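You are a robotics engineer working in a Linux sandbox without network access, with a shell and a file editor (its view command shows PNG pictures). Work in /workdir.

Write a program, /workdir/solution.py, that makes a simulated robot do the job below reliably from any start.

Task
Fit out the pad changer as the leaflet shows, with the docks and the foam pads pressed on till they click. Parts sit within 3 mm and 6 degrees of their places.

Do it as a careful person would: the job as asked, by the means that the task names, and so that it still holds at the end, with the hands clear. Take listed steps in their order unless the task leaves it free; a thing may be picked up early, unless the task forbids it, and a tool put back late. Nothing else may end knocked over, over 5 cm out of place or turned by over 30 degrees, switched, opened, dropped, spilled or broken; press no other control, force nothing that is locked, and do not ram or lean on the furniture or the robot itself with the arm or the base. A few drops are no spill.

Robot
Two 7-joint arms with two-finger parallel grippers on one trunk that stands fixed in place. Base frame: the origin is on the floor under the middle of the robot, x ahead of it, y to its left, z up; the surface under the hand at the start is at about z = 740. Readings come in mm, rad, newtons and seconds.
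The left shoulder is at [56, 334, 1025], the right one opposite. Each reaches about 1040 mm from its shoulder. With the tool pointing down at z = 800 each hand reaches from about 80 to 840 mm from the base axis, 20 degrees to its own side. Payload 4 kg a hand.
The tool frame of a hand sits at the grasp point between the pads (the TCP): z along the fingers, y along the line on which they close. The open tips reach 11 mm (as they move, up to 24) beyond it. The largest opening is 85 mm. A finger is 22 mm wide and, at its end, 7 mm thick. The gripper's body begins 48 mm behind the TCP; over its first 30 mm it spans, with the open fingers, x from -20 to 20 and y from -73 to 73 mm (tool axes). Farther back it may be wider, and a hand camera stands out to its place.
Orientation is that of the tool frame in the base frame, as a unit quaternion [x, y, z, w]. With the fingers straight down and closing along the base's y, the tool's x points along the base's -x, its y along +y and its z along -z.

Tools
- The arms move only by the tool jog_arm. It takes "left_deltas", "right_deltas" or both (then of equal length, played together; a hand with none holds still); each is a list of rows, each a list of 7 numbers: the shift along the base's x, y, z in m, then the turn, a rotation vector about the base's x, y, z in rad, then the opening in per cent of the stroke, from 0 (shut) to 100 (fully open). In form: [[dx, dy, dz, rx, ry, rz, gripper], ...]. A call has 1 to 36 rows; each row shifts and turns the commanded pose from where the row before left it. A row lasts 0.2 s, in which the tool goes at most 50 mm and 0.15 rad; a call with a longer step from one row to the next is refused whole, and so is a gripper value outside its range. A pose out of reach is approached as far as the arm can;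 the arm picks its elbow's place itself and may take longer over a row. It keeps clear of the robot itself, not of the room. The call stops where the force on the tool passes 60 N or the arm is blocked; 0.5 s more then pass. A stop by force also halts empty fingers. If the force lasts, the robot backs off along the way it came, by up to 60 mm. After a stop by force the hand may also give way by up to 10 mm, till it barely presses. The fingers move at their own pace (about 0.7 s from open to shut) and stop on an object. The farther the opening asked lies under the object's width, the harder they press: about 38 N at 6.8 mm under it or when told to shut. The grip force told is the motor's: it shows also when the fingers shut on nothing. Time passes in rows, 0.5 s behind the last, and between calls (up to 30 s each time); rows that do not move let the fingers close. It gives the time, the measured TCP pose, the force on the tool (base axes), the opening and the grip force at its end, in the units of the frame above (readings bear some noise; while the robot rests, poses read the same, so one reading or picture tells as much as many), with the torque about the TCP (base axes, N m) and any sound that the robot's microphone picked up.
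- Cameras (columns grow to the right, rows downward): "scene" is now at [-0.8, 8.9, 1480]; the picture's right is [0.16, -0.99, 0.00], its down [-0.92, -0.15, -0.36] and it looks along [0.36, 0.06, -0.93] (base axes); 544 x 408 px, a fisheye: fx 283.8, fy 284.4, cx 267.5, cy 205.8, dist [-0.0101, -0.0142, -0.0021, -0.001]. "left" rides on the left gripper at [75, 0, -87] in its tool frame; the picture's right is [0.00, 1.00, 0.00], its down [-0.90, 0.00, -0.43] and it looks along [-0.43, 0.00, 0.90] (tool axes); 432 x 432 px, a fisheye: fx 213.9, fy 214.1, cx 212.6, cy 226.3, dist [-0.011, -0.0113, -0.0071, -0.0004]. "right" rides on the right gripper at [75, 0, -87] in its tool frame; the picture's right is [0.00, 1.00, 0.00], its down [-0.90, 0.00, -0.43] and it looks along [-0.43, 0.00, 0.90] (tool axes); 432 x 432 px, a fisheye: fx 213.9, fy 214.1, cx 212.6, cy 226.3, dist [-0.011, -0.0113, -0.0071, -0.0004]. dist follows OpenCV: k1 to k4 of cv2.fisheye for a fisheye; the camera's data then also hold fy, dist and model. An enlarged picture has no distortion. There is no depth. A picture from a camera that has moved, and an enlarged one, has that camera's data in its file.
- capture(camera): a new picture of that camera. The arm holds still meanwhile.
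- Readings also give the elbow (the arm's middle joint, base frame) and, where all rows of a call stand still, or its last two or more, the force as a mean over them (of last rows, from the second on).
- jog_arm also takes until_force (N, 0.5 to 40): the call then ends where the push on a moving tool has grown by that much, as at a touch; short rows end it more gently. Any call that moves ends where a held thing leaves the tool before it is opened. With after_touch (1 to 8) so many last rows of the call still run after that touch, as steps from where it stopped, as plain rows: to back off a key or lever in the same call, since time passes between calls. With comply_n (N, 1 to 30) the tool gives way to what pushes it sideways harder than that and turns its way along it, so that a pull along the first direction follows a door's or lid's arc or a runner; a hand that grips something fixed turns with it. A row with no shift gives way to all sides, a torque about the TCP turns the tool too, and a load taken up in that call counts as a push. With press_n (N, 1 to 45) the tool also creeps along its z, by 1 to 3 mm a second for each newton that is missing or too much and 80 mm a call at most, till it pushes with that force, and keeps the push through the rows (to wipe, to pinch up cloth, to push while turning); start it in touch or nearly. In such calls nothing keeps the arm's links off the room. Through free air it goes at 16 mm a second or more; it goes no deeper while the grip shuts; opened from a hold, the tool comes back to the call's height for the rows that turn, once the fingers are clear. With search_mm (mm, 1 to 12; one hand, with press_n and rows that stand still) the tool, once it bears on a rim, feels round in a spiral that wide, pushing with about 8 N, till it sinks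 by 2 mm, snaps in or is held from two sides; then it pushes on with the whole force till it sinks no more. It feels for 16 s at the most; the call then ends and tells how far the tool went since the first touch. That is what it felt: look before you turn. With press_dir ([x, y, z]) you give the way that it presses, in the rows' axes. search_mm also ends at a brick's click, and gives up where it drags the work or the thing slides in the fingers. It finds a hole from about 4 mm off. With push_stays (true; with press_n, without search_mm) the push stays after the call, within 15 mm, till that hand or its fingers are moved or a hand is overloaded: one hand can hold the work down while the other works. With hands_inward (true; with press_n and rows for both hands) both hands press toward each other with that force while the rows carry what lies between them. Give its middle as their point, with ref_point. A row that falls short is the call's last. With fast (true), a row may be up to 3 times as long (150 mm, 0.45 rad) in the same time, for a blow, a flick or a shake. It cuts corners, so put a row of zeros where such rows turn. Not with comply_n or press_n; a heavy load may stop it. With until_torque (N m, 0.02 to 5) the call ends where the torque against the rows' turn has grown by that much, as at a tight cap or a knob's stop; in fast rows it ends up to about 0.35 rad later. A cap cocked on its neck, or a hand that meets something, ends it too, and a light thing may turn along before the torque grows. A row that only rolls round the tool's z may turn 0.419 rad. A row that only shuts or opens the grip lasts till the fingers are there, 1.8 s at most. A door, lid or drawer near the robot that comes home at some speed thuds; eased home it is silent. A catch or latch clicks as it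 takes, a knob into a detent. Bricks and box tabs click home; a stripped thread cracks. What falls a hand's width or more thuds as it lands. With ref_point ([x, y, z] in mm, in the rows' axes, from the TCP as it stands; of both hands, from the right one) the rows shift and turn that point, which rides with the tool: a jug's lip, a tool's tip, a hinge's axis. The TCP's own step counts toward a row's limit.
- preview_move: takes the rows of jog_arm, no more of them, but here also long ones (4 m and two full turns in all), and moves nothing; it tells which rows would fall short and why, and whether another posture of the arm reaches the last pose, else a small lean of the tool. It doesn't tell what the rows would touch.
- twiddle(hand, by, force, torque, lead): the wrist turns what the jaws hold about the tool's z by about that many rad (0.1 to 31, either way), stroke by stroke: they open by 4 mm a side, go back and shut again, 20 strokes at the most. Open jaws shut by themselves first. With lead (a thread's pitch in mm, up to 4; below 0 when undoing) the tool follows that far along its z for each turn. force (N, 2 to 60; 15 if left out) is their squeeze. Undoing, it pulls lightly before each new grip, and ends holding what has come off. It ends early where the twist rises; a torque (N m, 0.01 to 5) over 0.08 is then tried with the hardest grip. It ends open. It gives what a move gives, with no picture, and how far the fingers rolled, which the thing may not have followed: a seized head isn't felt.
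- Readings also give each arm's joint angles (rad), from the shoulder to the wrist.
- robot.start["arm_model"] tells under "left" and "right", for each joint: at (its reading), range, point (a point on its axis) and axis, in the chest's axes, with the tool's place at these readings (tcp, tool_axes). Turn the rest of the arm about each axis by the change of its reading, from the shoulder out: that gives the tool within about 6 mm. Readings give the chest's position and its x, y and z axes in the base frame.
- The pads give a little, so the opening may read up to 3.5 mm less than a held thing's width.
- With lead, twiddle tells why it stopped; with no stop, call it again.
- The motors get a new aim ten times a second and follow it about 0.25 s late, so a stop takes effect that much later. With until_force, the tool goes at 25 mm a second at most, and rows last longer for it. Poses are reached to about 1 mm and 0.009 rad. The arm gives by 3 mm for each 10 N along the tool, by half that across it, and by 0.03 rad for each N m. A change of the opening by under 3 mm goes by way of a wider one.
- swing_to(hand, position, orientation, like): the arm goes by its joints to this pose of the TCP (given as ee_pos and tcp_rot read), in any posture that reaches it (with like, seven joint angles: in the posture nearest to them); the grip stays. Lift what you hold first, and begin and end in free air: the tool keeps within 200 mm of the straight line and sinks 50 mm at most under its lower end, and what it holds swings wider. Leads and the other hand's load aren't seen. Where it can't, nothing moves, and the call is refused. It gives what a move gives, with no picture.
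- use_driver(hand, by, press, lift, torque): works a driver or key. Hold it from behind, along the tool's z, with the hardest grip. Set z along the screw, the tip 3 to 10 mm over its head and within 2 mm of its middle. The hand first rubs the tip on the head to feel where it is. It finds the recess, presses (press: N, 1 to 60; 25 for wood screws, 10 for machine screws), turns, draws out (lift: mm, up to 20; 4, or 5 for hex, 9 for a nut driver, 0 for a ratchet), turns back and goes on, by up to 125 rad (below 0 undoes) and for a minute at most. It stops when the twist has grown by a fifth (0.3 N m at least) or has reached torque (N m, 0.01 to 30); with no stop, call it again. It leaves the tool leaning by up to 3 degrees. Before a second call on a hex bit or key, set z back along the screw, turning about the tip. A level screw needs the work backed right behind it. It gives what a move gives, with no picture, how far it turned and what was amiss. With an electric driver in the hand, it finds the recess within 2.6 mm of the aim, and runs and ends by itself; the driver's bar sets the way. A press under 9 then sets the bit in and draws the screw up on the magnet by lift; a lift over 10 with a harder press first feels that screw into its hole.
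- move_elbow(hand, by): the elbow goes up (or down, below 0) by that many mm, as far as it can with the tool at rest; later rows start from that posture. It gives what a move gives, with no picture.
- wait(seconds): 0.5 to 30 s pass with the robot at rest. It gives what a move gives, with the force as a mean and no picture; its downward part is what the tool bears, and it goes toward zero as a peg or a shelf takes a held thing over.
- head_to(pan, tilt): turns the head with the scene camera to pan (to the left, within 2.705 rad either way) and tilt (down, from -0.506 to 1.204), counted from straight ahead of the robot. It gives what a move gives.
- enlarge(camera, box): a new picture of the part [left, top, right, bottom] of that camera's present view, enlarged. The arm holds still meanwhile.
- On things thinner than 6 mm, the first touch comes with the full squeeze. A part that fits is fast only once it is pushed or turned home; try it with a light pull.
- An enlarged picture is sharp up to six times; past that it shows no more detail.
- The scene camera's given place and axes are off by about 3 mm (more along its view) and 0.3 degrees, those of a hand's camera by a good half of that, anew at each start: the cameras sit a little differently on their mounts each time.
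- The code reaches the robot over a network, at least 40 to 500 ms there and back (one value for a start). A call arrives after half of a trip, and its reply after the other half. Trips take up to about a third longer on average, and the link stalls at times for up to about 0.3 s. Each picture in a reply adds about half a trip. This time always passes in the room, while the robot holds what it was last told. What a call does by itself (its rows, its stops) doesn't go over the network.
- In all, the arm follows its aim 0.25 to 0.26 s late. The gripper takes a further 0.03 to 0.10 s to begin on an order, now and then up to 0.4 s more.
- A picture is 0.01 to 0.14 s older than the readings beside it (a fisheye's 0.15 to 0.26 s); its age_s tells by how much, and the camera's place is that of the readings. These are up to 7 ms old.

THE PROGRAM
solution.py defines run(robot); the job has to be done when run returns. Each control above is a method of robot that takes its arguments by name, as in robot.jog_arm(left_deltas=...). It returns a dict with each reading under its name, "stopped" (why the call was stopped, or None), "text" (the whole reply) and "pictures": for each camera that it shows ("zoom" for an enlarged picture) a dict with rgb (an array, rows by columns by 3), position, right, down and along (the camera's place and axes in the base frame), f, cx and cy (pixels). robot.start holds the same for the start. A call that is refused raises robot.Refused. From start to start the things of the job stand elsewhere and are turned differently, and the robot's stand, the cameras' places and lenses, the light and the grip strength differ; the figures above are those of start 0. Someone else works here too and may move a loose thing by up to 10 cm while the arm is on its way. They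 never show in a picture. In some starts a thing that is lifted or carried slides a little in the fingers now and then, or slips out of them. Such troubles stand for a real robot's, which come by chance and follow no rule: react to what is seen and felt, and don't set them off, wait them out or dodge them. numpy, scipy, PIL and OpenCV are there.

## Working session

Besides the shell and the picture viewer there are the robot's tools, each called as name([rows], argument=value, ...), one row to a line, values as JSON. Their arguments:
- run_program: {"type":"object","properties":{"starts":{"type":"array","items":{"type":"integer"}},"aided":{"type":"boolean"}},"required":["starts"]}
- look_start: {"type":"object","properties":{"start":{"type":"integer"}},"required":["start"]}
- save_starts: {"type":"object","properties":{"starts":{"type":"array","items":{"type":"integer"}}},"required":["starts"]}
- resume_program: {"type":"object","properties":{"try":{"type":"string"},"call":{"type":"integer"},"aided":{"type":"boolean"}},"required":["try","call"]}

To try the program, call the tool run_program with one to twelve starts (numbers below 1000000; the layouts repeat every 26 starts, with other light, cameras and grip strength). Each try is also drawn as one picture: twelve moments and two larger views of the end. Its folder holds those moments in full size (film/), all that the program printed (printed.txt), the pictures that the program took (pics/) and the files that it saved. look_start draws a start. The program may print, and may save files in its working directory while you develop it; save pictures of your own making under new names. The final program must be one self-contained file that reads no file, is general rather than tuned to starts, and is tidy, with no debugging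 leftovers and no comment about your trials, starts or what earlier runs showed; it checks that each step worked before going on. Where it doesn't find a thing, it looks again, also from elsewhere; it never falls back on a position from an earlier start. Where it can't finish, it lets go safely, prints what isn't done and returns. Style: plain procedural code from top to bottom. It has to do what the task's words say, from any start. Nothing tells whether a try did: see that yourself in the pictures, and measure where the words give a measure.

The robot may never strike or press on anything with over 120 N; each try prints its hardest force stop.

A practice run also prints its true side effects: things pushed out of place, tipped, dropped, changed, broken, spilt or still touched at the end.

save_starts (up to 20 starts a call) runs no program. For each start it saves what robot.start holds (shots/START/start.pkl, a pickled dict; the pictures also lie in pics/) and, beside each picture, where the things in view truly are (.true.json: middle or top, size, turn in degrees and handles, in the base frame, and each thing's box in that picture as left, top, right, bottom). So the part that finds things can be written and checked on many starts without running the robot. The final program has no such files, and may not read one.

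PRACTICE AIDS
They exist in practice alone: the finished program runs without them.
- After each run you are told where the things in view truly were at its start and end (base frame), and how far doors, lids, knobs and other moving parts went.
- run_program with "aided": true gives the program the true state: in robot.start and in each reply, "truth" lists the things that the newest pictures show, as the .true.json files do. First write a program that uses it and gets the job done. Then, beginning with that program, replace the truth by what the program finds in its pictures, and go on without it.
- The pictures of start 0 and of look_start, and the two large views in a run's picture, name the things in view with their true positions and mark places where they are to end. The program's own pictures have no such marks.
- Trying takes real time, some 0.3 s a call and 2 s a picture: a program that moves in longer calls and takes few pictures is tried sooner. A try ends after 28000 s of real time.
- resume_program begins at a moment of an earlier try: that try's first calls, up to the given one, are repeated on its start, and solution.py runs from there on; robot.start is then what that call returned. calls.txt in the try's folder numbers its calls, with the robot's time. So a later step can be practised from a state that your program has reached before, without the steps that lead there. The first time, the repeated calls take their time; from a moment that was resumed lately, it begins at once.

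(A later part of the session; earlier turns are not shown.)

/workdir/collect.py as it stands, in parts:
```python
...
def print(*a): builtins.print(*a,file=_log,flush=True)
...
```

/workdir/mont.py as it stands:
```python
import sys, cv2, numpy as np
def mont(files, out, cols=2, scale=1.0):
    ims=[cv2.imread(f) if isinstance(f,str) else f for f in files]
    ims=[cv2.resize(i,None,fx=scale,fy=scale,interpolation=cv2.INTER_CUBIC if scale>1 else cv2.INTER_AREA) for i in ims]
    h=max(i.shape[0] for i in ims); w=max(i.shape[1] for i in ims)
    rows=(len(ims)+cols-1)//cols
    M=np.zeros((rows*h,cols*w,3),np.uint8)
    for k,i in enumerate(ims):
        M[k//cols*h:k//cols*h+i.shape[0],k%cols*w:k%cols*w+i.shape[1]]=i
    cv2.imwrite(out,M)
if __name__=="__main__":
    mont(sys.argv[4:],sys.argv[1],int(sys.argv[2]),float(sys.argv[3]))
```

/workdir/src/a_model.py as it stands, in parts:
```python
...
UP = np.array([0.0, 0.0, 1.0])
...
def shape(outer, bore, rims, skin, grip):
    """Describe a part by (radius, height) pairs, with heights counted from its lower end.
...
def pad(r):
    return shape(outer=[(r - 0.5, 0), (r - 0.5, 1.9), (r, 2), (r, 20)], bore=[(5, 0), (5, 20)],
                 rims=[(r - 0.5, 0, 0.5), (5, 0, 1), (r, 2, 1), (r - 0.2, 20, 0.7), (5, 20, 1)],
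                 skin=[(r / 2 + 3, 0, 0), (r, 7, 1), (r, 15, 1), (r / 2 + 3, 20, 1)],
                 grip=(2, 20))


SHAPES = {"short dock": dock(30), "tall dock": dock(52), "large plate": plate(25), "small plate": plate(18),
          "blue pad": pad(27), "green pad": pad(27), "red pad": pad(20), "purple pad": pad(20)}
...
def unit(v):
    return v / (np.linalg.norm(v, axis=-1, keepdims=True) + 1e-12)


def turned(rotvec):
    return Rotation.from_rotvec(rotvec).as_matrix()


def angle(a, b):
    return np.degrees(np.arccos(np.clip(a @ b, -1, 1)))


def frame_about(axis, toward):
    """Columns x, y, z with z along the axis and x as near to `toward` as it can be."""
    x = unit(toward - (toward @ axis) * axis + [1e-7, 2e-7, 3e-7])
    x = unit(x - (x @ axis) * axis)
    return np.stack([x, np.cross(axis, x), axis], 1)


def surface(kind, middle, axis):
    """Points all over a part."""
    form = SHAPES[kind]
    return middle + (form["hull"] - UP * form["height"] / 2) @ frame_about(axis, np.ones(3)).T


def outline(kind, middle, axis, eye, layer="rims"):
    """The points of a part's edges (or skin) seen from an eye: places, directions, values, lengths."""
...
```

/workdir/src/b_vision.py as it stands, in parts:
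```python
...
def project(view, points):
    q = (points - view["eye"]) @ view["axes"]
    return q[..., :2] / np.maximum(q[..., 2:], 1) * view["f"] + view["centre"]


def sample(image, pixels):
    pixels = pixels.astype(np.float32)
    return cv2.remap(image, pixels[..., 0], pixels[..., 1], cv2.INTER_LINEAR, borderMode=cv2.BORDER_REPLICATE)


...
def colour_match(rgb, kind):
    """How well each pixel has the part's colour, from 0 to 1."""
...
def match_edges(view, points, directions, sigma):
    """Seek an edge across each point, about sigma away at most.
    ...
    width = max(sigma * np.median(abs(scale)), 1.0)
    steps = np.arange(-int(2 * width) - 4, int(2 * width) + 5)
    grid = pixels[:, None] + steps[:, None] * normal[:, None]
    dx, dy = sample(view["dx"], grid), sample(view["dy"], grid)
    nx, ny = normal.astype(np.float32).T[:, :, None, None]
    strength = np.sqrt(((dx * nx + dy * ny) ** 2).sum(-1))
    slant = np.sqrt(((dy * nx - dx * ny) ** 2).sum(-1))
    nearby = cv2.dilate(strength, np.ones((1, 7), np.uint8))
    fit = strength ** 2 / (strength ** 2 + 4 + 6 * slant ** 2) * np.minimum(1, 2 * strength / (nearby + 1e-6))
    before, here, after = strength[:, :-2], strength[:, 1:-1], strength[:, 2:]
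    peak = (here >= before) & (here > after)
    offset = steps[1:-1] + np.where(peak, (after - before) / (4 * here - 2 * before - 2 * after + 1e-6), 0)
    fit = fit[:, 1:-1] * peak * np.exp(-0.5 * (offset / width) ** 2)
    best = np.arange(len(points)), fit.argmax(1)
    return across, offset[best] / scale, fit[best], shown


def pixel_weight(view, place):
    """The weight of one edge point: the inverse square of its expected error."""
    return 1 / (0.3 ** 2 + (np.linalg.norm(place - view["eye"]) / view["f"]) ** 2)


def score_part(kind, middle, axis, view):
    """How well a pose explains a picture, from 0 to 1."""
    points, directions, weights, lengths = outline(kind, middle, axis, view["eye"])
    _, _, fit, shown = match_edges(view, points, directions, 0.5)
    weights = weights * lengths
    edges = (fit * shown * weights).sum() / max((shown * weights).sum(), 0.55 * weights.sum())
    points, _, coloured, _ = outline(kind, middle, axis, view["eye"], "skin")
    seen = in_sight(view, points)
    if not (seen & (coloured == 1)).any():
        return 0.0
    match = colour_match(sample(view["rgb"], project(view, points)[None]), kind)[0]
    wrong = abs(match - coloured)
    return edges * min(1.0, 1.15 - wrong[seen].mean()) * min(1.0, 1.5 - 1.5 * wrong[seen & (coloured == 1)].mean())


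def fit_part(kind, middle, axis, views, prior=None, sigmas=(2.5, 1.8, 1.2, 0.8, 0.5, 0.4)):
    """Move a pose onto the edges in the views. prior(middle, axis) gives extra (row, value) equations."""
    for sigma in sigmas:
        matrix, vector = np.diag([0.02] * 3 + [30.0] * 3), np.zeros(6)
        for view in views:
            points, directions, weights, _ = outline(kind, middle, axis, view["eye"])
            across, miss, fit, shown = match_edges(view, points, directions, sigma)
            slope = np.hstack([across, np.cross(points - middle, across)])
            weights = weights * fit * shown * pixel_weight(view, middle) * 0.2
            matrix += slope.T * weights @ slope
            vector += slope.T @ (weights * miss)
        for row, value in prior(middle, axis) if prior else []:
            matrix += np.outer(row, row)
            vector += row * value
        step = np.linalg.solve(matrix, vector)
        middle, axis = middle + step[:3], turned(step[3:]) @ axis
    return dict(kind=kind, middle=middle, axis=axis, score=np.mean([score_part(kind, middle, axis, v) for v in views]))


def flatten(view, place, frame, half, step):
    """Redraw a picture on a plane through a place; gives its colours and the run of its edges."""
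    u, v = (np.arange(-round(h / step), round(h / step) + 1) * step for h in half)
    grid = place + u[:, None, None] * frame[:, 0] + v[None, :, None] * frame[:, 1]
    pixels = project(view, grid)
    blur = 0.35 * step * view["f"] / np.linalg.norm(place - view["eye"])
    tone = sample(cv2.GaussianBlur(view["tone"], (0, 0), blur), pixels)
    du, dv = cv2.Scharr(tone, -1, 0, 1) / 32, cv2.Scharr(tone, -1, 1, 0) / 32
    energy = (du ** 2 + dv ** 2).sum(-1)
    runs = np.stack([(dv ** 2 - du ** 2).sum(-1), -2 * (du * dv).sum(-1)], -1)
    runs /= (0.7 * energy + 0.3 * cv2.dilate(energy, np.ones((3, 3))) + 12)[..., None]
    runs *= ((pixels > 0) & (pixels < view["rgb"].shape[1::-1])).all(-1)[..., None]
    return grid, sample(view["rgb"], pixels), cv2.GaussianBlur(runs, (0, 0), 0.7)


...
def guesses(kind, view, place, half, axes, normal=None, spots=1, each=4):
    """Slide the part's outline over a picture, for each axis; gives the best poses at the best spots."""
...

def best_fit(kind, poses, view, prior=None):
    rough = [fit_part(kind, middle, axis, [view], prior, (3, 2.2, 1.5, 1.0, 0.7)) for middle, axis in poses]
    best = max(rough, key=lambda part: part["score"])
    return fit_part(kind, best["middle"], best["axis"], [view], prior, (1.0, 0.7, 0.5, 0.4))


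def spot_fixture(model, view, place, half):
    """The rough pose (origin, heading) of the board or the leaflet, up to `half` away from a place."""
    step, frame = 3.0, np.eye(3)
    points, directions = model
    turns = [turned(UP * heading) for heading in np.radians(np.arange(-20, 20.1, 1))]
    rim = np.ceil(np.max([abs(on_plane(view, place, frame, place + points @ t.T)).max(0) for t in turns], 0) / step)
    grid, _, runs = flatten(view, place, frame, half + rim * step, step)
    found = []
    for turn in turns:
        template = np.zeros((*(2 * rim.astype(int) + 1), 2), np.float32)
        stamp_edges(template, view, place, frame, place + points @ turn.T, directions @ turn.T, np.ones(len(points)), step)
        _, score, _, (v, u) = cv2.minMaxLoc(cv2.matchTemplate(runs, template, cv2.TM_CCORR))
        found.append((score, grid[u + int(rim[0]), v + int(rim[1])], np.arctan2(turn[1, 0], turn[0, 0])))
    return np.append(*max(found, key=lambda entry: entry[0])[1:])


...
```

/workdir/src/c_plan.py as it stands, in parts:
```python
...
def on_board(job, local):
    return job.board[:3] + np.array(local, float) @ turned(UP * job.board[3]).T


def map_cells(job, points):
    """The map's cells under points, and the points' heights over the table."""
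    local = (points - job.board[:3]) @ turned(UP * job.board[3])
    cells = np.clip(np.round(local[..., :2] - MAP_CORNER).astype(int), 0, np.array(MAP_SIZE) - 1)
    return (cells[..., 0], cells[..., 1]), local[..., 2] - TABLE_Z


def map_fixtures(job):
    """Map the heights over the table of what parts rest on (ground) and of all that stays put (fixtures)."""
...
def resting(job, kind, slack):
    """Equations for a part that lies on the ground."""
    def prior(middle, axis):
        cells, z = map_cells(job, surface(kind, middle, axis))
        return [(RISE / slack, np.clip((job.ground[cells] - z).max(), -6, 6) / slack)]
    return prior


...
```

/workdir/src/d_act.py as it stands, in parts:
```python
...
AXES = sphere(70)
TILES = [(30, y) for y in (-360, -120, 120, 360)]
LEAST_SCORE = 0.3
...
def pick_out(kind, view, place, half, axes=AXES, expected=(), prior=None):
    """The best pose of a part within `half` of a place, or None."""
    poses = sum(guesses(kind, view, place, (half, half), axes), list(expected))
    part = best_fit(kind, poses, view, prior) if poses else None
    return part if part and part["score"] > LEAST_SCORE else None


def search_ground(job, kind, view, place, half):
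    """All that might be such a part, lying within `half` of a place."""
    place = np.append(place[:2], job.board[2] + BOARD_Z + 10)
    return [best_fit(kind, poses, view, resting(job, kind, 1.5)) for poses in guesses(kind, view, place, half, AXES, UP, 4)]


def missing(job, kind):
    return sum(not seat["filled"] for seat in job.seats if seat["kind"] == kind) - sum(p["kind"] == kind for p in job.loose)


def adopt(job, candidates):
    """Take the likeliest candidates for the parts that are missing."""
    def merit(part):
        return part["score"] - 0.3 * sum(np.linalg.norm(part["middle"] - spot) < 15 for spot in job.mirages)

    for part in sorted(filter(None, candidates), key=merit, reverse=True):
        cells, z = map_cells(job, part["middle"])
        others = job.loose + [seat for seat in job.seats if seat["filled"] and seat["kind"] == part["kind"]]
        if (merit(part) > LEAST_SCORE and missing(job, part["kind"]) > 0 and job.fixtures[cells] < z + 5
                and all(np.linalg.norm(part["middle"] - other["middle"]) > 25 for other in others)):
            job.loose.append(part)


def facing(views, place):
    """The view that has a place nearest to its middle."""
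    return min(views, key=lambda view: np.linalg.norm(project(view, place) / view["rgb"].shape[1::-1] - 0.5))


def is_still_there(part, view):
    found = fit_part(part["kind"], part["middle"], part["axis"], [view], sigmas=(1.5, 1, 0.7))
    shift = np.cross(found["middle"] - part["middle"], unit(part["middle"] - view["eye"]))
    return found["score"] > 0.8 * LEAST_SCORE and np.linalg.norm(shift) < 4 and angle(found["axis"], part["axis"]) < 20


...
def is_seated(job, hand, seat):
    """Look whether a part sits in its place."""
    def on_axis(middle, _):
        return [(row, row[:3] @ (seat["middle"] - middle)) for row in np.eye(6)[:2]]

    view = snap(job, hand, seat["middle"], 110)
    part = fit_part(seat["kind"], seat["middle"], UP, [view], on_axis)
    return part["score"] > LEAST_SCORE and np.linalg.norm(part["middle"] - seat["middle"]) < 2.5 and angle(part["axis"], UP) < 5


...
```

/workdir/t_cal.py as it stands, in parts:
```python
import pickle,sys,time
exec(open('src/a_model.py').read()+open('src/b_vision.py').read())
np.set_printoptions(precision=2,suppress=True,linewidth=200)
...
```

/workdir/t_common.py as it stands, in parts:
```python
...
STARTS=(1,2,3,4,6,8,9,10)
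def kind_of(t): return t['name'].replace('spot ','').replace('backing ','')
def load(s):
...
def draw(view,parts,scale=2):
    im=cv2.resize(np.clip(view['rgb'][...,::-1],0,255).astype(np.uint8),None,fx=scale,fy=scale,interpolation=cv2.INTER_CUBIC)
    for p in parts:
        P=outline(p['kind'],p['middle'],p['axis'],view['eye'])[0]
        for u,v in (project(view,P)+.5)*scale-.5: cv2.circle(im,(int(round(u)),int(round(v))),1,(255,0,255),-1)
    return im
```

View /workdir/v/b.png

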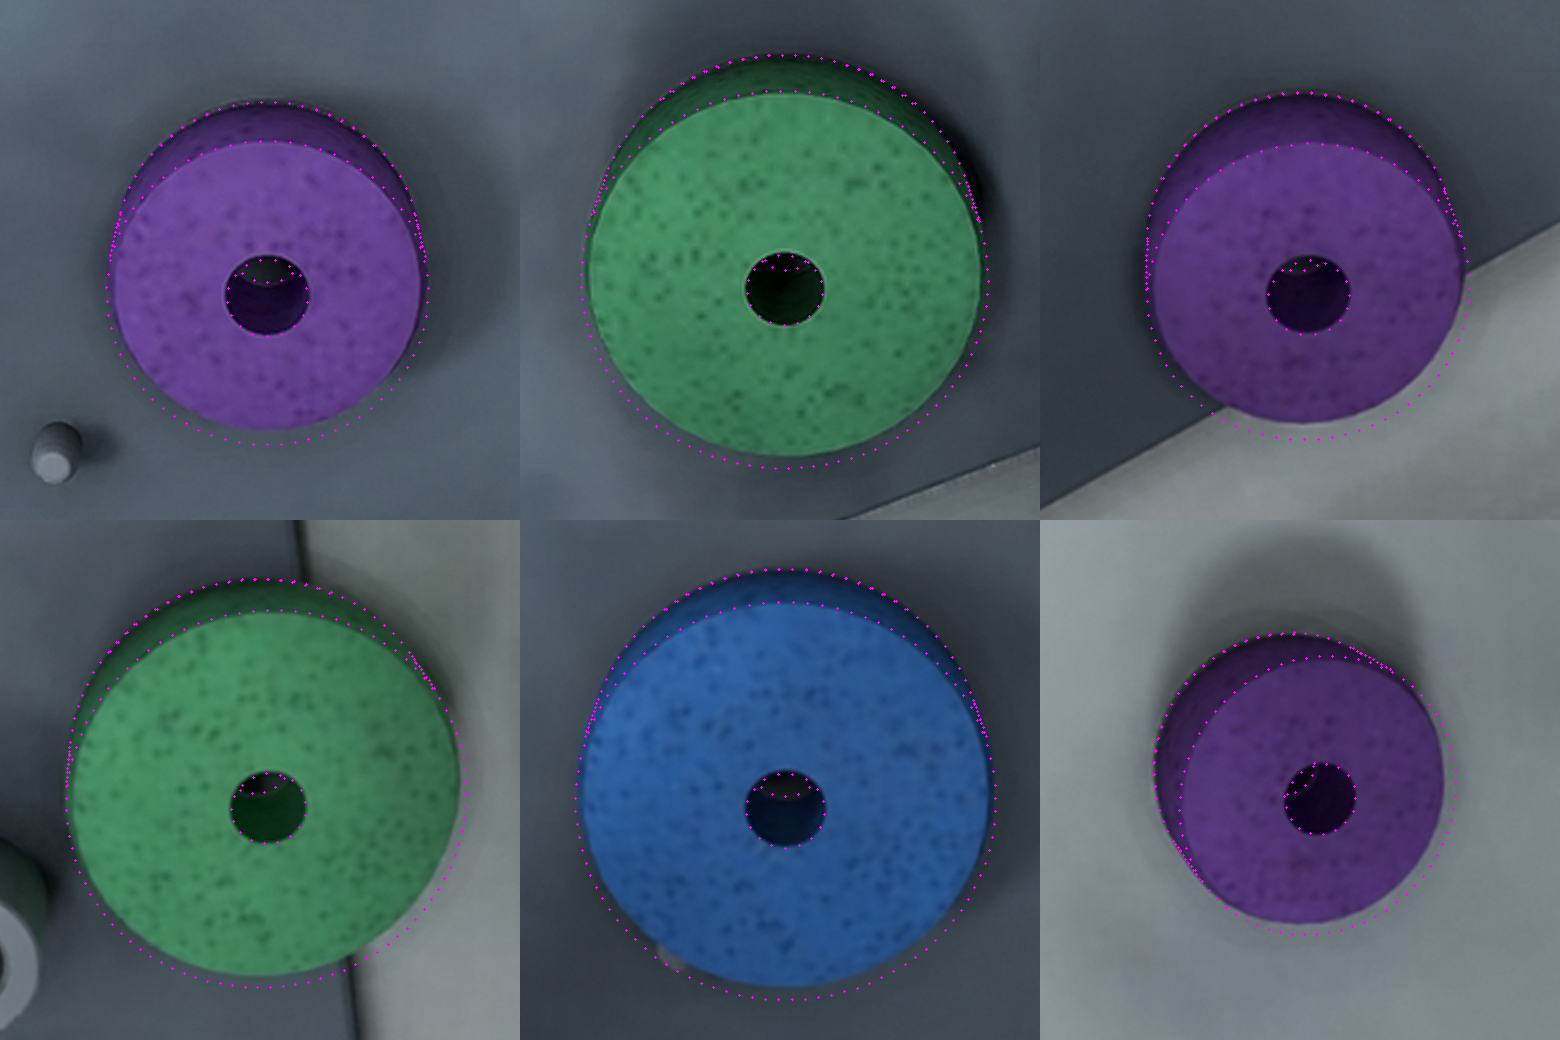

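```bash
cd /workdir && cat > t_pad2.py <<'E'
from t_common import *
L=[]
for s in STARTS:
    D,job=load(s)
    for t,h,pics in D['parts']:
        if 'pad' in t['name']:
            V=[D['view'](pic,h) for pic in pics];c=np.array(t['centre']);k=kind_of(t)
            V.append(facing([D['view'](p,'scene') for p in D['head']],c))
            q=pick_out(k,V[0],c,20)
            L.append((k,c,q['axis'] if t['tilt'] else UP,V,t['tilt']))
def mk(r,t,zs,b,zb,rv):
    return shape(outer=[(r - rv, 0), (r - rv, 1.9), (r-b, 2),(r,zb), (r, zs),(r-t,20)], bore=[(5, 0), (5, 20)],
                 rims=[(r - rv, 0, 0.5), (5, 0, 1), (r-b, 2, 1), (r - t, 20, 1), (5, 20, 1)],
                 skin=[(r / 2 + 3, 0, 0), (r, 7, 1), (r, 15, 1), (r / 2 + 3, 20, 1)],grip=(2, 20))
def ev(*q):
    for k in SHAPES:
        if 'pad' in k: SHAPES[k]=mk(27 if k[0] in 'bg' else 20,*q)
    S=[];E=[];Z=[]
    for k,c,a,V,tilt in L:
        p=fit_part(k,c,a,V,None,(1.2,.8,.5,.4));S.append(p['score']);E.append(p['middle'][2]-c[2])
        Z.append(fit_part(k,p['middle'],p['axis'],V[:1],None,(.8,.5,.4,.4))['middle'][2]-c[2])
    print(q,'score %.3f z %.2f+-%.2f single %.2f+-%.2f'%(np.mean(S),np.mean(E),np.std(E),np.mean(Z),np.std(Z)))
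for q in [(1,17,0,2.1,.5),(1.2,17,0,2.1,.5),(1.5,17,0,2.1,.5),(1.2,14,0,2.1,.5),(1.2,18.5,0,2.1,.5),(1.2,10,0,2.1,.5),(1.2,17,0,2.1,0),(1.2,17,0,2.1,1),(1.2,17,0,2.1,2),(1.2,17,.6,5,1),(1.2,17,1.2,5,2),(1,14,0,2.1,1),(1,14,1,8,1)]: ev(*q)
E
python3 t_pad2.py
```

```text
(1, 17, 0, 2.1, 0.5) score 0.654 z -0.44+-0.51 single -3.08+-0.77
(1.2, 17, 0, 2.1, 0.5) score 0.676 z -0.23+-0.48 single -2.10+-0.79
(1.5, 17, 0, 2.1, 0.5) score 0.677 z 0.15+-0.49 single -0.64+-1.16
(1.2, 14, 0, 2.1, 0.5) score 0.667 z -0.18+-0.50 single -1.98+-0.74
(1.2, 18.5, 0, 2.1, 0.5) score 0.675 z -0.20+-0.50 single -2.06+-0.76
(1.2, 10, 0, 2.1, 0.5) score 0.663 z -0.20+-0.51 single -2.07+-0.82
(1.2, 17, 0, 2.1, 0) score 0.656 z -0.26+-0.47 single -2.13+-0.79
(1.2, 17, 0, 2.1, 1) score 0.683 z -0.21+-0.48 single -1.92+-0.65
(1.2, 17, 0, 2.1, 2) score 0.691 z -0.24+-0.46 single -1.95+-0.73
(1.2, 17, 0.6, 5, 1) score 0.721 z -0.26+-0.45 single -1.22+-0.90
(1.2, 17, 1.2, 5, 2) score 0.728 z -0.23+-0.44 single -0.33+-0.81
(1, 14, 0, 2.1, 1) score 0.655 z -0.39+-0.52 single -2.84+-0.71
(1, 14, 1, 8, 1) score 0.697 z -0.41+-0.47 single -1.33+-0.74
```

```bash
cd /workdir && sed -i '$d' t_pad2.py && cat >> t_pad2.py <<'E'
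for q in [(1.5,17,1.5,5,2),(1.5,17,1,5,1),(1.5,17,1,5,2),(1.4,16,1,5,1.5),(1.4,15,1.2,7,1.2),(1.4,17,1.2,4.1,1.5),(1.4,13,1.2,9,1.5),(1.5,17,.8,5,2),(1.5,17,1.2,5,3),(1.5,17,2,5,2)]: ev(*q)
E
python3 t_pad2.py; python3 - <<'E'
import cv2,numpy as np,pickle,sys
sys.path.insert(0,'/workdir')
from t_common import *
ims=[]
for s in (3,6,8,9):
    D,job=load(s)
    for t,h,pics in D['parts']:
        if 'pad' in t['name'] and t['tilt']>20:
            for pic in pics:
                v=D['view'](pic,h);im=draw(v,[],2.4);u,w=(project(v,np.array(t['centre']))*2.4).astype(int);ims.append(im[max(w-190,0):w+190,max(u-190,0):u+190])
mont(ims,'/workdir/v/b.png',4)
E
```

```text
(1.5, 17, 1.5, 5, 2) score 0.716 z 0.07+-0.43 single 1.39+-0.72
(1.5, 17, 1, 5, 1) score 0.712 z 0.09+-0.41 single 0.58+-0.95
(1.5, 17, 1, 5, 2) score 0.717 z 0.08+-0.40 single 0.99+-1.15
(1.4, 16, 1, 5, 1.5) score 0.718 z -0.01+-0.42 single 0.54+-0.96
(1.4, 15, 1.2, 7, 1.2) score 0.702 z 0.03+-0.42 single 0.87+-0.71
(1.4, 17, 1.2, 4.1, 1.5) score 0.720 z 0.01+-0.44 single 0.70+-0.71
(1.4, 13, 1.2, 9, 1.5) score 0.683 z 0.11+-0.43 single 1.38+-0.78
(1.5, 17, 0.8, 5, 2) score 0.714 z 0.09+-0.38 single 0.79+-1.27
(1.5, 17, 1.2, 5, 3) score 0.721 z 0.07+-0.45 single 1.25+-0.89
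(1.5, 17, 2, 5, 2) score 0.710 z 0.04+-0.43 single 1.44+-0.74
```

View /workdir/v/b.png

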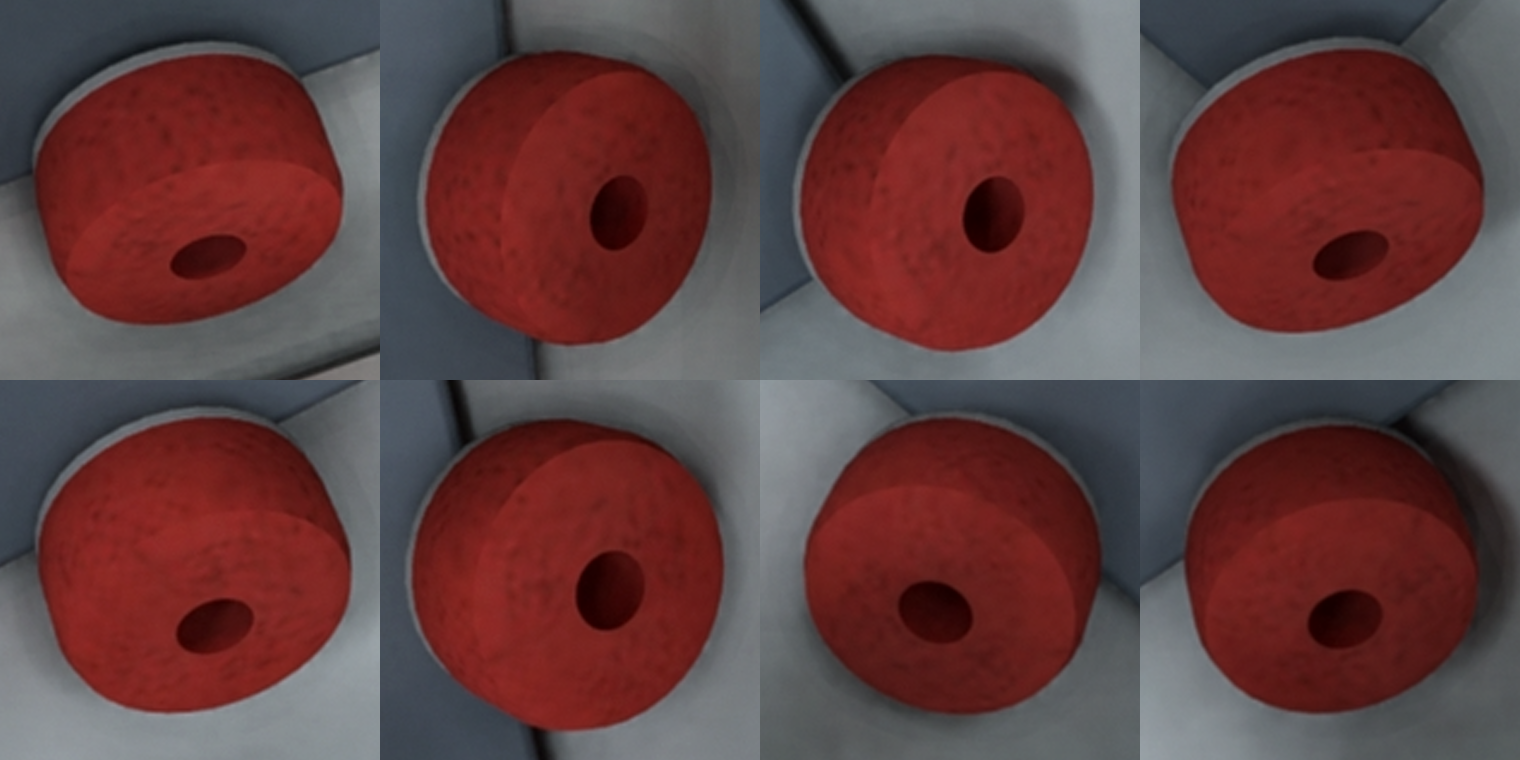

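```bash
cd /workdir && python3 - <<'E'
s=open('src/a_model.py').read()
a=s.index('    return shape(outer=[(r - 0.5, 0)');b=s.index('                 skin=[(r / 2 + 3, 0, 0)')
s=s[:a]+'''    return shape(outer=[(r - 1.4, 0), (r - 1.2, 2), (r, 5), (r, 17), (r - 1.3, 20)], bore=[(5, 0), (5, 20)],
                 rims=[(r - 1.4, 0, 0.5), (5, 0, 1), (r - 1.2, 2, 1), (r - 1.3, 20, 1), (5, 20, 1)],
'''+s[b:]
s=s.replace("grip=(2, 20))","grip=(4, 18))")
open('src/a_model.py','w').write(s)
E
cat > t_white.py <<'E'
from t_common import *
import t_common
ims=[]
for s in map(int,sys.argv[1:]):
    D,job=load(s);map_fixtures(job);k='tall dock'
    V=[D['view'](p,'scene') for p in D['head']]
    C=[]
    for view,(x,y) in zip(V,TILES): C+=[dict(p,v=view) for p in search_ground(job,k,view,on_board(job,[x,y,0]),(220,135))]
    T=[np.array(t['centre']) for t in D['truth'] if t['name']==k]
    C.sort(key=lambda p:-p['score'])
    row=[]
    for c in T:
        v=facing(V,c);p=pick_out(k,v,c,15,prior=resting(job,k,1.5)) or dict(kind=k,middle=c,axis=UP,score=0);row.append(dict(p,v=v))
    row+=[p for p in C if min(np.linalg.norm(p['middle']-c) for c in T)>15][:4]
    print(s,['%.2f%s'%(p['score'],'*' if min(np.linalg.norm(p['middle']-c) for c in T)<15 else '') for p in C[:8]])
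    for p in row:
        im=draw(p['v'],[p],2);u,w=(project(p['v'],p['middle'])*2).astype(int);im=im[max(w-110,0):w+110,max(u-110,0):u+110].copy();cv2.putText(im,'%.2f'%p['score'],(3,20),0,.7,(0,255,255),2);ims.append(im)
mont(ims,'v/b.png',6)
E
python3 t_white.py 1 3 8 9
```

```text
1 ['0.83*', '0.58*', '0.51', '0.50', '0.49', '0.37', '0.37*', '0.34']
3 ['0.59*', '0.53', '0.51', '0.47', '0.42', '0.42*', '0.39*', '0.39']
8 ['0.49', '0.49', '0.47*', '0.43', '0.42', '0.37', '0.37', '0.36']
9 ['0.80*', '0.52*', '0.50', '0.46*', '0.44', '0.42', '0.42', '0.40']
```

View /workdir/v/b.png

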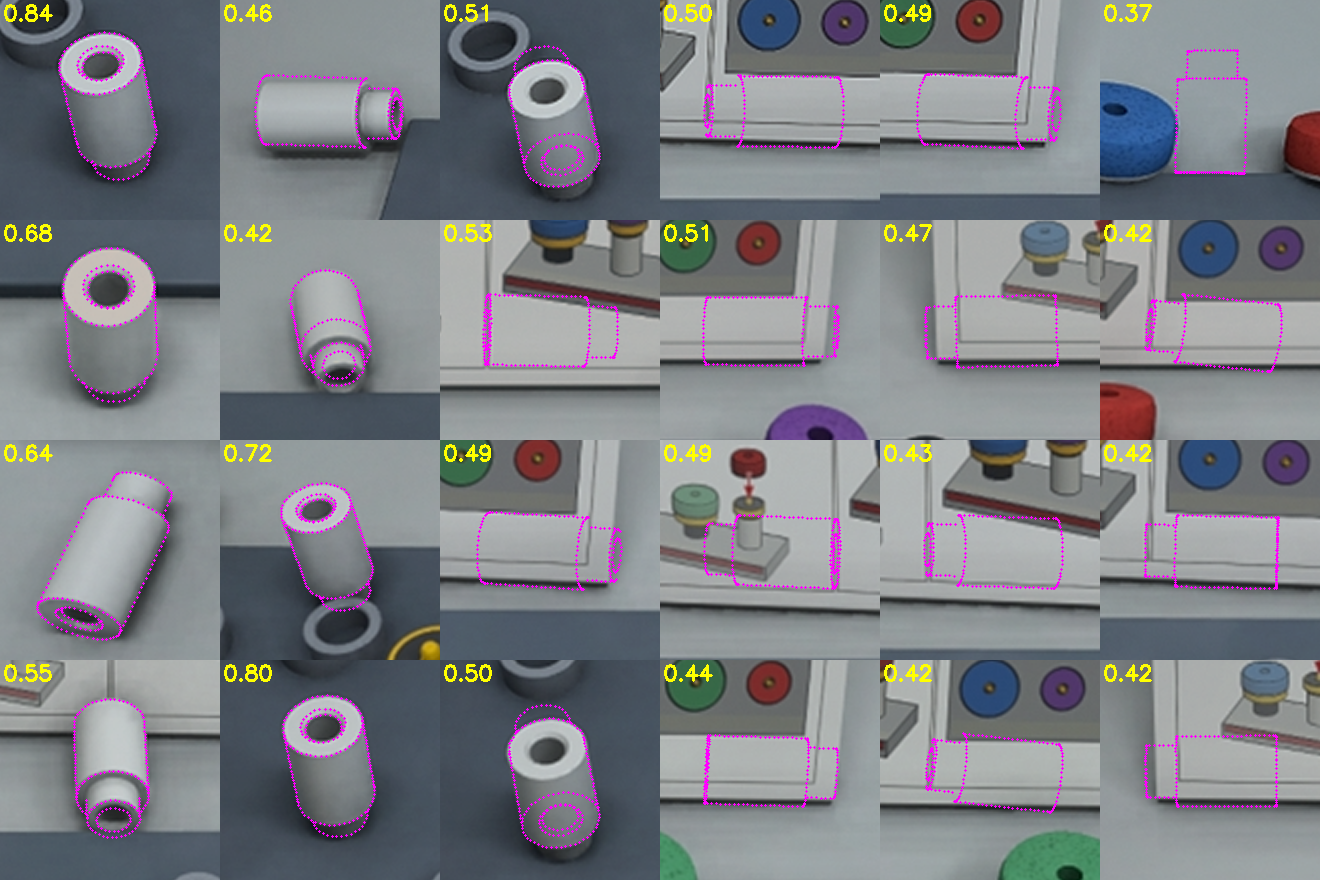

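```bash
cd /workdir && python3 - <<'E'
s=open('src/b_vision.py').read()
s=s.replace("fit = strength ** 2 / (strength ** 2 + 4 + 6 * slant ** 2)","fit = strength ** 2 / (strength ** 2 + 1.2 + 6 * slant ** 2)")
s=s.replace("cv2.dilate(energy, np.ones((3, 3))) + 12)","cv2.dilate(energy, np.ones((3, 3))) + 5)")
s=s.replace('''    _, _, fit, shown = match_edges(view, points, directions, 0.5)
    weights = weights * lengths
    edges = (fit * shown * weights).sum() / max((shown * weights).sum(), 0.55 * weights.sum())
''','''    across, _, fit, shown = match_edges(view, points, directions, 0.5)
    weights = weights * lengths
    ways = (across @ view["axes"][:, :2] @ [np.cos(np.arange(6) * np.pi / 6), np.sin(np.arange(6) * np.pi / 6)]) ** 4
    shares = (fit * shown * weights) @ ways / np.maximum((shown * weights) @ ways, 0.5 * weights @ ways)
    edges = np.sqrt(shares.mean() * shares.min())
''')
s=s.replace('''    """How well a pose explains a picture, from 0 to 1."""''','''    """How well a pose explains a picture, from 0 to 1: by its edges of every direction, and by its colour."""''')
s=s.replace('''    return dict(kind=kind, middle=middle, axis=axis, score=np.mean([score_part(kind, middle, axis, v) for v in views]))''','''    return dict(kind=kind, middle=middle, axis=axis, ray=unit(middle - views[0]["eye"]),
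                score=np.mean([score_part(kind, middle, axis, v) for v in views]))''')
open('src/b_vision.py','w').write(s)
s=open('src/d_act.py').read()
s=s.replace("guesses(kind, view, place, half, AXES, UP, 4)","guesses(kind, view, place, half, AXES, UP, 7)")
s=s.replace('''        others = job.loose + [seat for seat in job.seats if seat["filled"] and seat["kind"] == part["kind"]]
        if (merit(part) > LEAST_SCORE and missing(job, part["kind"]) > 0 and job.fixtures[cells] < z + 5
                and all(np.linalg.norm(part["middle"] - other["middle"]) > 25 for other in others)):
''','''        family = part["kind"] if "plate" not in part["kind"] else "plate"
        twins = [other for other in job.loose + [seat for seat in job.seats if seat["filled"]] if family in other["kind"]]
        if (merit(part) > LEAST_SCORE and missing(job, part["kind"]) > 0 and job.fixtures[cells] < z + 5
                and all(np.linalg.norm(np.cross(part["middle"] - twin["middle"], part["ray"])) > 20 for twin in twins)):
''')
open('src/d_act.py','w').write(s)
E
export OMP_NUM_THREADS=1 OPENBLAS_NUM_THREADS=1; python3 t_white.py 2 4 6 10 > /tmp/o1 & sleep 5; python3 t_white.py 1 3 8 9; wait; cat /tmp/o1
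```

```text
1 ['0.83*', '0.81*', '0.44*', '0.43*', '0.42*', '0.39', '0.39', '0.39']
3 ['0.56*', '0.51', '0.46', '0.45', '0.40', '0.40*', '0.40', '0.38']
8 ['0.55', '0.49', '0.39', '0.39', '0.37', '0.37*', '0.36', '0.35']
9 ['0.79*', '0.51*', '0.50', '0.47', '0.41', '0.39*', '0.39', '0.38']
2 ['0.71*', '0.68*', '0.56', '0.44', '0.38', '0.38', '0.36*', '0.35']
4 ['0.73*', '0.70*', '0.49', '0.44', '0.42', '0.41', '0.38', '0.37']
6 ['0.77*', '0.67*', '0.53', '0.43*', '0.41', '0.41', '0.37', '0.37']
10 ['0.73*', '0.53', '0.41', '0.41', '0.38', '0.38', '0.38*', '0.35']
```

View /workdir/v/b.png

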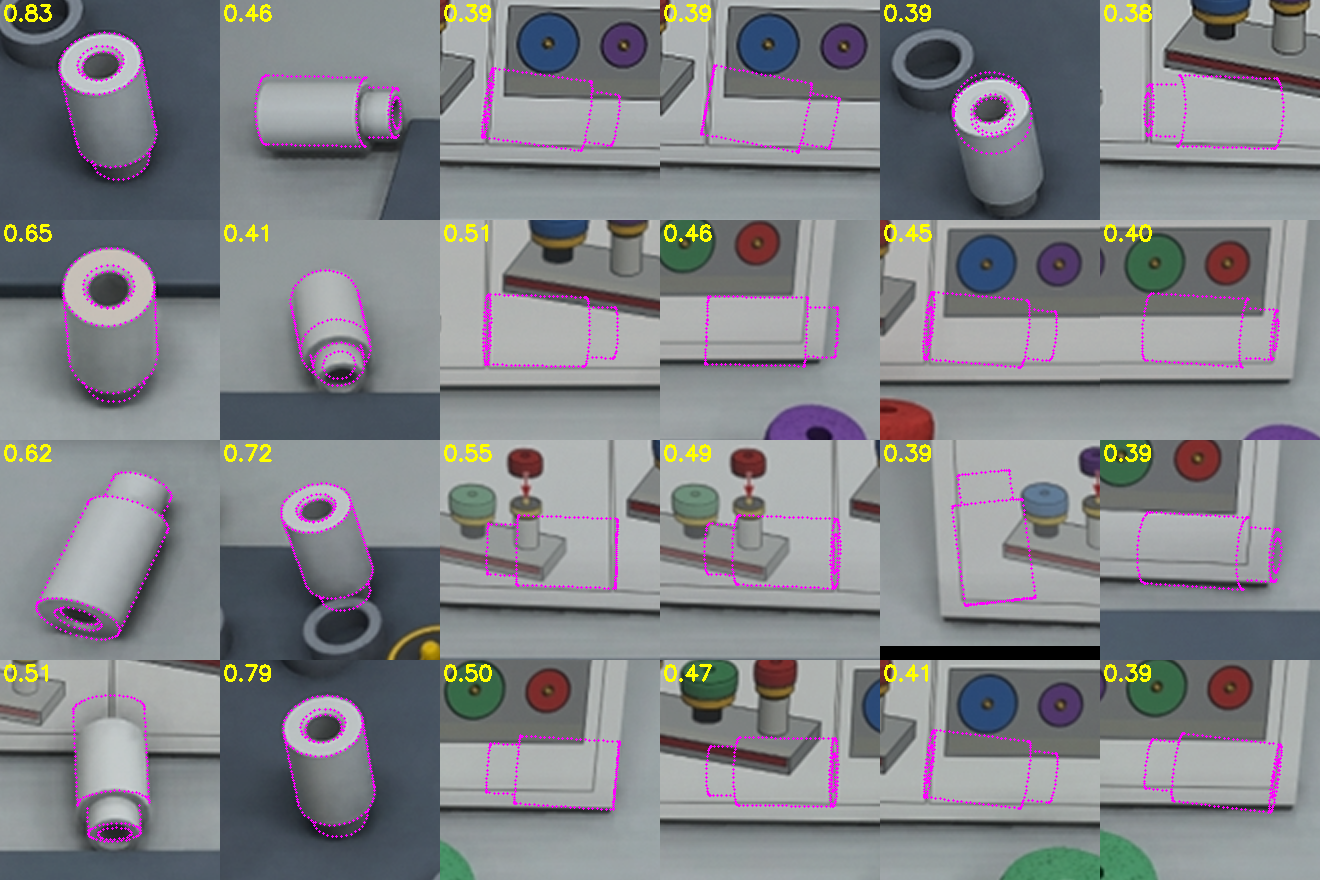

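```bash
cd /workdir && cat > t_w2.py <<'E'
from t_common import *
k='tall dock'
for s in (1,3,8,10):
    D,job=load(s);map_fixtures(job)
    V=[D['view'](p,'scene') for p in D['head']]
    for c in [np.array(t['centre']) for t in D['truth'] if t['name']==k]:
        v=facing(V,c);p=pick_out(k,v,c,15,prior=resting(job,k,1.5))
        P,T,w,l=outline(k,p['middle'],p['axis'],v['eye']);a,m,f,sh=match_edges(v,P,T,.5)
        S=outline(k,p['middle'],p['axis'],v['eye'],'skin')[0];cm=colour_match(sample(v['rgb'],project(v,S)[None]),k)
        print(s,c-D['B'],'tile',[i for i,x in enumerate(V) if x is v],'score %.2f'%p['score'],'edge %.2f'%((f*sh*w*l).sum()/(sh*w*l).sum()),'colour %.2f'%cm.mean(),'axis',p['axis'])
        for i,(view,(x,y)) in enumerate(zip(V,TILES)):
            place=np.append(on_board(job,[x,y,0])[:2],job.board[2]-8)
            for n,poses in enumerate(guesses(k,view,place,(220,135),AXES,UP,12)):
                if np.linalg.norm(np.cross(poses[0][0]-c,unit(c-view['eye'])))<22: print('    tile',i,'rank',n,[int(angle(a,p['axis'])) for m,a in poses],[int(np.linalg.norm(np.cross(m-c,unit(c-view['eye'])))) for m,a in poses],'%.2f'%best_fit(k,poses,view,resting(job,k,1.5))['score'])
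E
python3 t_w2.py
```

```text
1 [ 55.84 233.74   8.  ] tile [2] score 0.83 edge 0.85 colour 0.85 axis [-0.01 -0.    1.  ]
    tile 2 rank 0 [13, 166, 103, 24] [5, 4, 3, 2] 0.44
    tile 2 rank 5 [24, 13, 179, 27] [2, 1, 1, 3] 0.83
    tile 2 rank 8 [27, 166, 146, 127] [14, 13, 16, 21] 0.37
    tile 3 rank 0 [0, 73, 103, 148] [3, 9, 3, 3] 0.81
1 [170.84 419.74 -14.  ] tile [3] score 0.46 edge 0.49 colour 0.87 axis [-0.03  1.    0.06]
    tile 3 rank 1 [157, 178, 56, 22] [16, 12, 7, 6] 0.43
    tile 3 rank 4 [22, 11, 157, 31] [3, 4, 2, 3] 0.42
    tile 3 rank 8 [11, 22, 23, 83] [9, 10, 9, 16] 0.23
3 [-112.29  139.48   -2.01] tile [2] score 0.65 edge 0.69 colour 1.00 axis [-0. -0.  1.]
    tile 2 rank 0 [0, 79, 166, 53] [4, 9, 0, 7] 0.56
3 [202.71 303.48 -14.01] tile [3] score 0.41 edge 0.42 colour 0.91 axis [ 0.94  0.27 -0.2 ]
    tile 3 rank 0 [1, 123, 174, 78] [1, 4, 4, 5] 0.40
    tile 3 rank 2 [159, 1, 44, 78] [10, 7, 14, 7] 0.37
8 [-143.04  336.07  -13.98] tile [3] score 0.62 edge 0.66 colour 0.87 axis [-0.99  0.13 -0.  ]
    tile 3 rank 3 [28, 10, 157, 24] [1, 6, 5, 9] 0.32
8 [144.96 278.07   8.02] tile [3] score 0.72 edge 0.73 colour 0.88 axis [-0.02 -0.01  1.  ]
    tile 3 rank 0 [1, 178, 40, 117] [5, 3, 5, 3] 0.37
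    tile 3 rank 1 [48, 146, 117, 26] [19, 16, 26, 16] 0.33
    tile 3 rank 4 [147, 19, 134, 26] [14, 21, 14, 11] 0.28
10 [171.31 260.88   8.01] tile [2] score 0.76 edge 0.78 colour 0.86 axis [-0.   -0.01  1.  ]
    tile 3 rank 0 [0, 134, 40, 156] [5, 5, 5, 10] 0.73
    tile 3 rank 2 [146, 48, 117, 156] [16, 19, 26, 12] 0.33
    tile 3 rank 8 [120, 92, 36, 108] [19, 15, 25, 19] 0.18
10 [-76.69 211.88   8.01] tile [2] score 0.83 edge 0.85 colour 0.97 axis [-0.01 -0.01  1.  ]
    tile 2 rank 0 [13, 27, 166, 146] [0, 9, 5, 6] 0.38
    tile 3 rank 3 [156, 19, 146, 48] [6, 6, 11, 12] 0.38
```

```bash
cd /workdir && python3 - <<'E'
s=open('src/d_act.py').read()
a=s.index('def search_ground');b=s.index('def missing')
s=s[:a]+'''def search_ground(job, kind, view, place, half):
    """All that might be such a part, lying within `half` of a place."""
    place = np.append(place[:2], job.board[2] + BOARD_Z + 10)
    spots = [poses[0] for poses in guesses(kind, view, place, half, AXES[::3], UP, 8 if "dock" in kind else 4)]
    found = [pick_out(kind, view, middle, 16, prior=resting(job, kind, 1.5))
             for middle, axis in spots if buried(job, kind, middle, axis) < 0.6]
    return [part for part in found if part]


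def buried(job, kind, middle, axis):
    """The share of a part that a pose would put inside a fixture."""
    cells, z = map_cells(job, surface(kind, middle, axis))
    return np.mean(job.fixtures[cells] > np.maximum(z + 3, -TABLE_Z))


'''+s[b:]
s=s.replace('''        return part["score"] - 0.3 * sum(np.linalg.norm(part["middle"] - spot) < 15 for spot in job.mirages)
''','''        return (part["score"] - 2 * buried(job, part["kind"], part["middle"], part["axis"])
                - 0.3 * sum(np.linalg.norm(part["middle"] - spot) < 15 for spot in job.mirages))
''')
s=s.replace('''        cells, z = map_cells(job, part["middle"])
        family''','''        family''')
s=s.replace(''' > 0 and job.fixtures[cells] < z + 5
''',''' > 0
''')
open('src/d_act.py','w').write(s)
E
export OMP_NUM_THREADS=1 OPENBLAS_NUM_THREADS=1 && (python3 t_hand.py 1 2 3 4 > /tmp/o1 & python3 t_hand.py 6 8 9 10 > /tmp/o2; wait; cat /tmp/o1 /tmp/o2 | grep -v " t  0 head 0\.[5-9].*\[ *-\?[0-2] \+-\?[0-2] \+-\?[0-2]\]")
```

```text
start 1 survey 37.4 0.1 12 12
tall dock    t 90 head 0.46 [3 1 1]  86 | 0.64 [ 0.2 13.3  0.2]  96 | 0.60 [-0.2 -0.6  0.9]  83 |
blue pad     t 13 head 0.47 [-24   9  22] 105 | 0.40 [3.3 3.5 8. ]  14 | 0.44 [-4.3  4.6 14.3]  26 |
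red pad      t 25 head 0.70 [ 0 -1  0]  27 | 0.72 [ 0.5 -0.8 -0.8]  26 | 0.76 [-0.2 -0.7 -0.1]  24 |
start 2 survey 32.6 0.2 12 12
large plate  t 51 head 0.63 [0 0 1]  52 | 0.88 [ 0.2 -0.1 -0.7]  50 | 0.85 [ 1.5  0.2 -0.7]  51 |
short dock   t180 head 0.59 [1 0 1] 175 | 0.80 [ 1.8  1.  -2. ] 179 | 0.82 [-0.1  0.7 -0.7] 179 |
blue pad     t 14 head 0.72 [0 0 1]  14 | 0.83 [ 1.2 -0.2  0.9]  21 | 0.81 [ 0.5 -0.1  0.4]  14 |
green pad    t  0 head 0.53 [-10   5  10]   0 | 0.67 [0.8 0.9 2.2]   2 | 0.68 [-0.2  0.4  1.4]   0 |
red pad      t  0 head 0.70 [-5  3  6]   0 | 0.65 [ 2.7 -1.7  3.8]  20 | 0.72 [ 0.7 -0.2  0.6]   0 |
start 3 survey 31.4 0.2 12 12
tall dock    t 90 head 0.40 [-2  1  5] 101 | 0.85 [-1.6  0.2  1.4]  89 | 0.60 [-0.   1.3 -0.6]  88 |
red pad      t 28 head 0.63 [-1  0  1]  30 | 0.73 [-0.3 -0.5 -0.3]  30 | 0.73 [-0.5 -1.1 -1.1]  28 |
green pad    t 13 head 0.74 [-1  1  0]  13 | 0.80 [ 0.1 -0.  -0.7]  12 | 0.76 [ 0.7 -1.1 -0.1]  19 |
blue pad     t 12 head 0.66 [-1  1  0]  12 | 0.79 [ 0.2  0.4 -0.2]  11 | 0.79 [-0.2  0.7 -0.2]  11 |
start 4 survey 33.7 0.1 12 12
start 6 survey 34.0 0.2 12 12
small plate  t 90 head 0.65 [1 0 0]  90 | 0.74 [-0.   0.1 -0.2]  90 | 0.74 [ 0.4 -0.5  0.3]  90 |
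short dock   t 69 head 0.55 [ 0 -1  1]  67 | 0.75 [ 0.8 -0.4 -1.7]  68 | 0.74 [-0.3  0.2 -0.9]  69 |
red pad      t 29 head 0.66 [ 0 -1  0]  30 | 0.74 [-1.4 -1.  -0.9]  28 | 0.70 [-0.2 -0.7 -1. ]  30 |
purple pad   t 17 head 0.66 [0 0 0]  17 | 0.82 [ 0.4  0.1 -0.3]  16 | 0.79 [-0.1 -0.2 -0.3]  16 |
start 8 survey 30.2 0.1 12 12
tall dock    t 90 head 0.40 [-12   2   0]  90 | 0.63 [-13.6   1.9   0.1]  96 | 0.54 [-12.1   2.2  -0.3]  87 |
short dock   t 90 head 0.37 [-2 -1  1]  93 | 0.70 [ 0.1  0.4 -0.2]  89 | 0.77 [ 0.7  1.3 -1.6]  89 |
red pad      t 23 head 0.56 [-2  1  4] 119 | 0.74 [-0.5  0.4 -0.4]  26 | 0.66 [-0.8 -0.   0.4]  29 |
small plate  t 63 head 0.63 [-3 -1  2]  57 | 0.75 [-0.2 -1.5 -1. ]  63 | 0.85 [ 0.5 -0.5 -0.6]  62 |
start 9 survey 28.7 0.1 12 12
tall dock    t 90 head 0.51 [4 1 6]  65 | 0.58 [4.2 0.4 0.4]  75 | 0.56 [-1.2  0.1  0.6]  88 |
red pad      t 21 head 0.68 [0 1 1]  24 | 0.77 [ 0.1  0.5 -1.5]  20 | 0.75 [-0.3  0.1 -1.2]  20 |
start 10 survey 29.7 0.1 12 12
short dock   t 90 head 0.68 [0 0 0]  90 | 0.72 [ 0.3  1.2 -1.7]  91 | 0.78 [ 0.4  0.2 -1.1]  90 |
green pad    t 13 head 0.71 [ 0  0 -1]  13 | 0.79 [ 0.4  0.4 -1. ]  12 | 0.78 [ 0.1 -0.  -1.3]  12 |
```

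```bash
cd /workdir && python3 - <<'E'
s=open('src/b_vision.py').read()
a=s.index('def best_fit');b=s.index('def spot_fixture')
s=s[:a]+'''def best_fit(kind, poses, view, prior=None):
    """Fit from each pose, then from poses like the best fit, as long as that improves it."""
    best = dict(score=0)
    for _ in range(4):
        fits = [fit_part(kind, middle, axis, view, prior) for middle, axis in poses]
        before, best = best["score"], max(fits + [best], key=lambda part: part["score"])
        if best["score"] < max(before + 0.015, 0.25):
            break
        middle, axis = best["middle"], best["axis"]
        level, across, _ = frame_about(axis, best["ray"]).T
        poses = [(middle + axis * shift, axis * end) for shift in (-12, -6, 0, 6, 12) for end in (1, -1)]
        poses += [(middle, turned(0.22 * way) @ axis) for way in (level, -level, across, -across)]
        poses += [(middle + best["ray"] * shift, axis) for shift in (-8, 8)]
        poses += [(middle, 2 * (axis @ best["ray"]) * best["ray"] - axis), (middle, UP)]
    return best


'''+s[b:]
a=s.index('def fit_part');b=s.index('def flatten')
s=s[:a]+'''def fit_part(kind, middle, axis, view, prior=None, sigmas=(2.8, 2, 1.4, 1, 0.7, 0.5)):
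    """Move a pose onto the edges in a view. prior(middle, axis) gives extra (row, value) equations."""
    for sigma in sigmas:
        points, directions, weights, _ = outline(kind, middle, axis, view["eye"])
        across, miss, fit, shown = match_edges(view, points, directions, sigma)
        slope = np.hstack([across, np.cross(points - middle, across)])
        weights = weights * fit * shown * pixel_weight(view, middle) * 0.2
        matrix, vector = np.diag([0.02] * 3 + [30.0] * 3) + slope.T * weights @ slope, slope.T @ (weights * miss)
        for row, value in prior(middle, axis) if prior else []:
            matrix += np.outer(row, row)
            vector += row * value
        step = np.linalg.solve(matrix, vector)
        middle, axis = middle + step[:3], turned(step[3:]) @ axis
    return dict(kind=kind, middle=middle, axis=axis, ray=unit(middle - view["eye"]), score=score_part(kind, middle, axis, view))


'''+s[b:]
open('src/b_vision.py','w').write(s)
s=open('src/d_act.py').read()
s=s.replace('part["axis"], [view], sigmas','part["axis"], view, sigmas').replace('UP, [view], on_axis','UP, view, on_axis')
open('src/d_act.py','w').write(s)
E
cat > t_prof.py <<'E'
from t_common import *
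import cProfile,pstats
D,job=load(8);map_fixtures(job)
V=[D['view'](p,'scene') for p in D['head']]
pr=cProfile.Profile();pr.enable()
for k in ('tall dock','small plate','red pad'):
    for view,(x,y) in zip(V,TILES): search_ground(job,k,view,on_board(job,[x,y,0]),(220,135))
pr.disable();pstats.Stats(pr).sort_stats('tottime').print_stats(14)
E
export OMP_NUM_THREADS=1 OPENBLAS_NUM_THREADS=1; python3 t_prof.py | cut -c1-150 | tail -22
```

```text
         7594202 function calls in 58.947 seconds

   Ordered by: internal time
   List reduced from 168 to 14 due to restriction <14>

   ncalls  tottime  percall  cumtime  percall filename:lineno(function)
     3180   10.132    0.003   10.132    0.003 {matchTemplate}
    15048    9.718    0.001   20.674    0.001 <string>:123(outline)
     7602    4.663    0.001   15.086    0.002 <string>:236(match_edges)
   180336    3.412    0.000    3.412    0.000 {method 'reduce' of 'numpy.ufunc' objects}
    16402    2.092    0.000    2.092    0.000 {remap}
    35816    1.750    0.000    1.750    0.000 <string>:200(project)
    82472    1.110    0.000    3.449    0.000 <string>:98(unit)
     1086    1.026    0.001   36.938    0.034 <string>:289(fit_part)
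    21716    0.964    0.000    6.809    0.000 <string>:110(frame_about)
```

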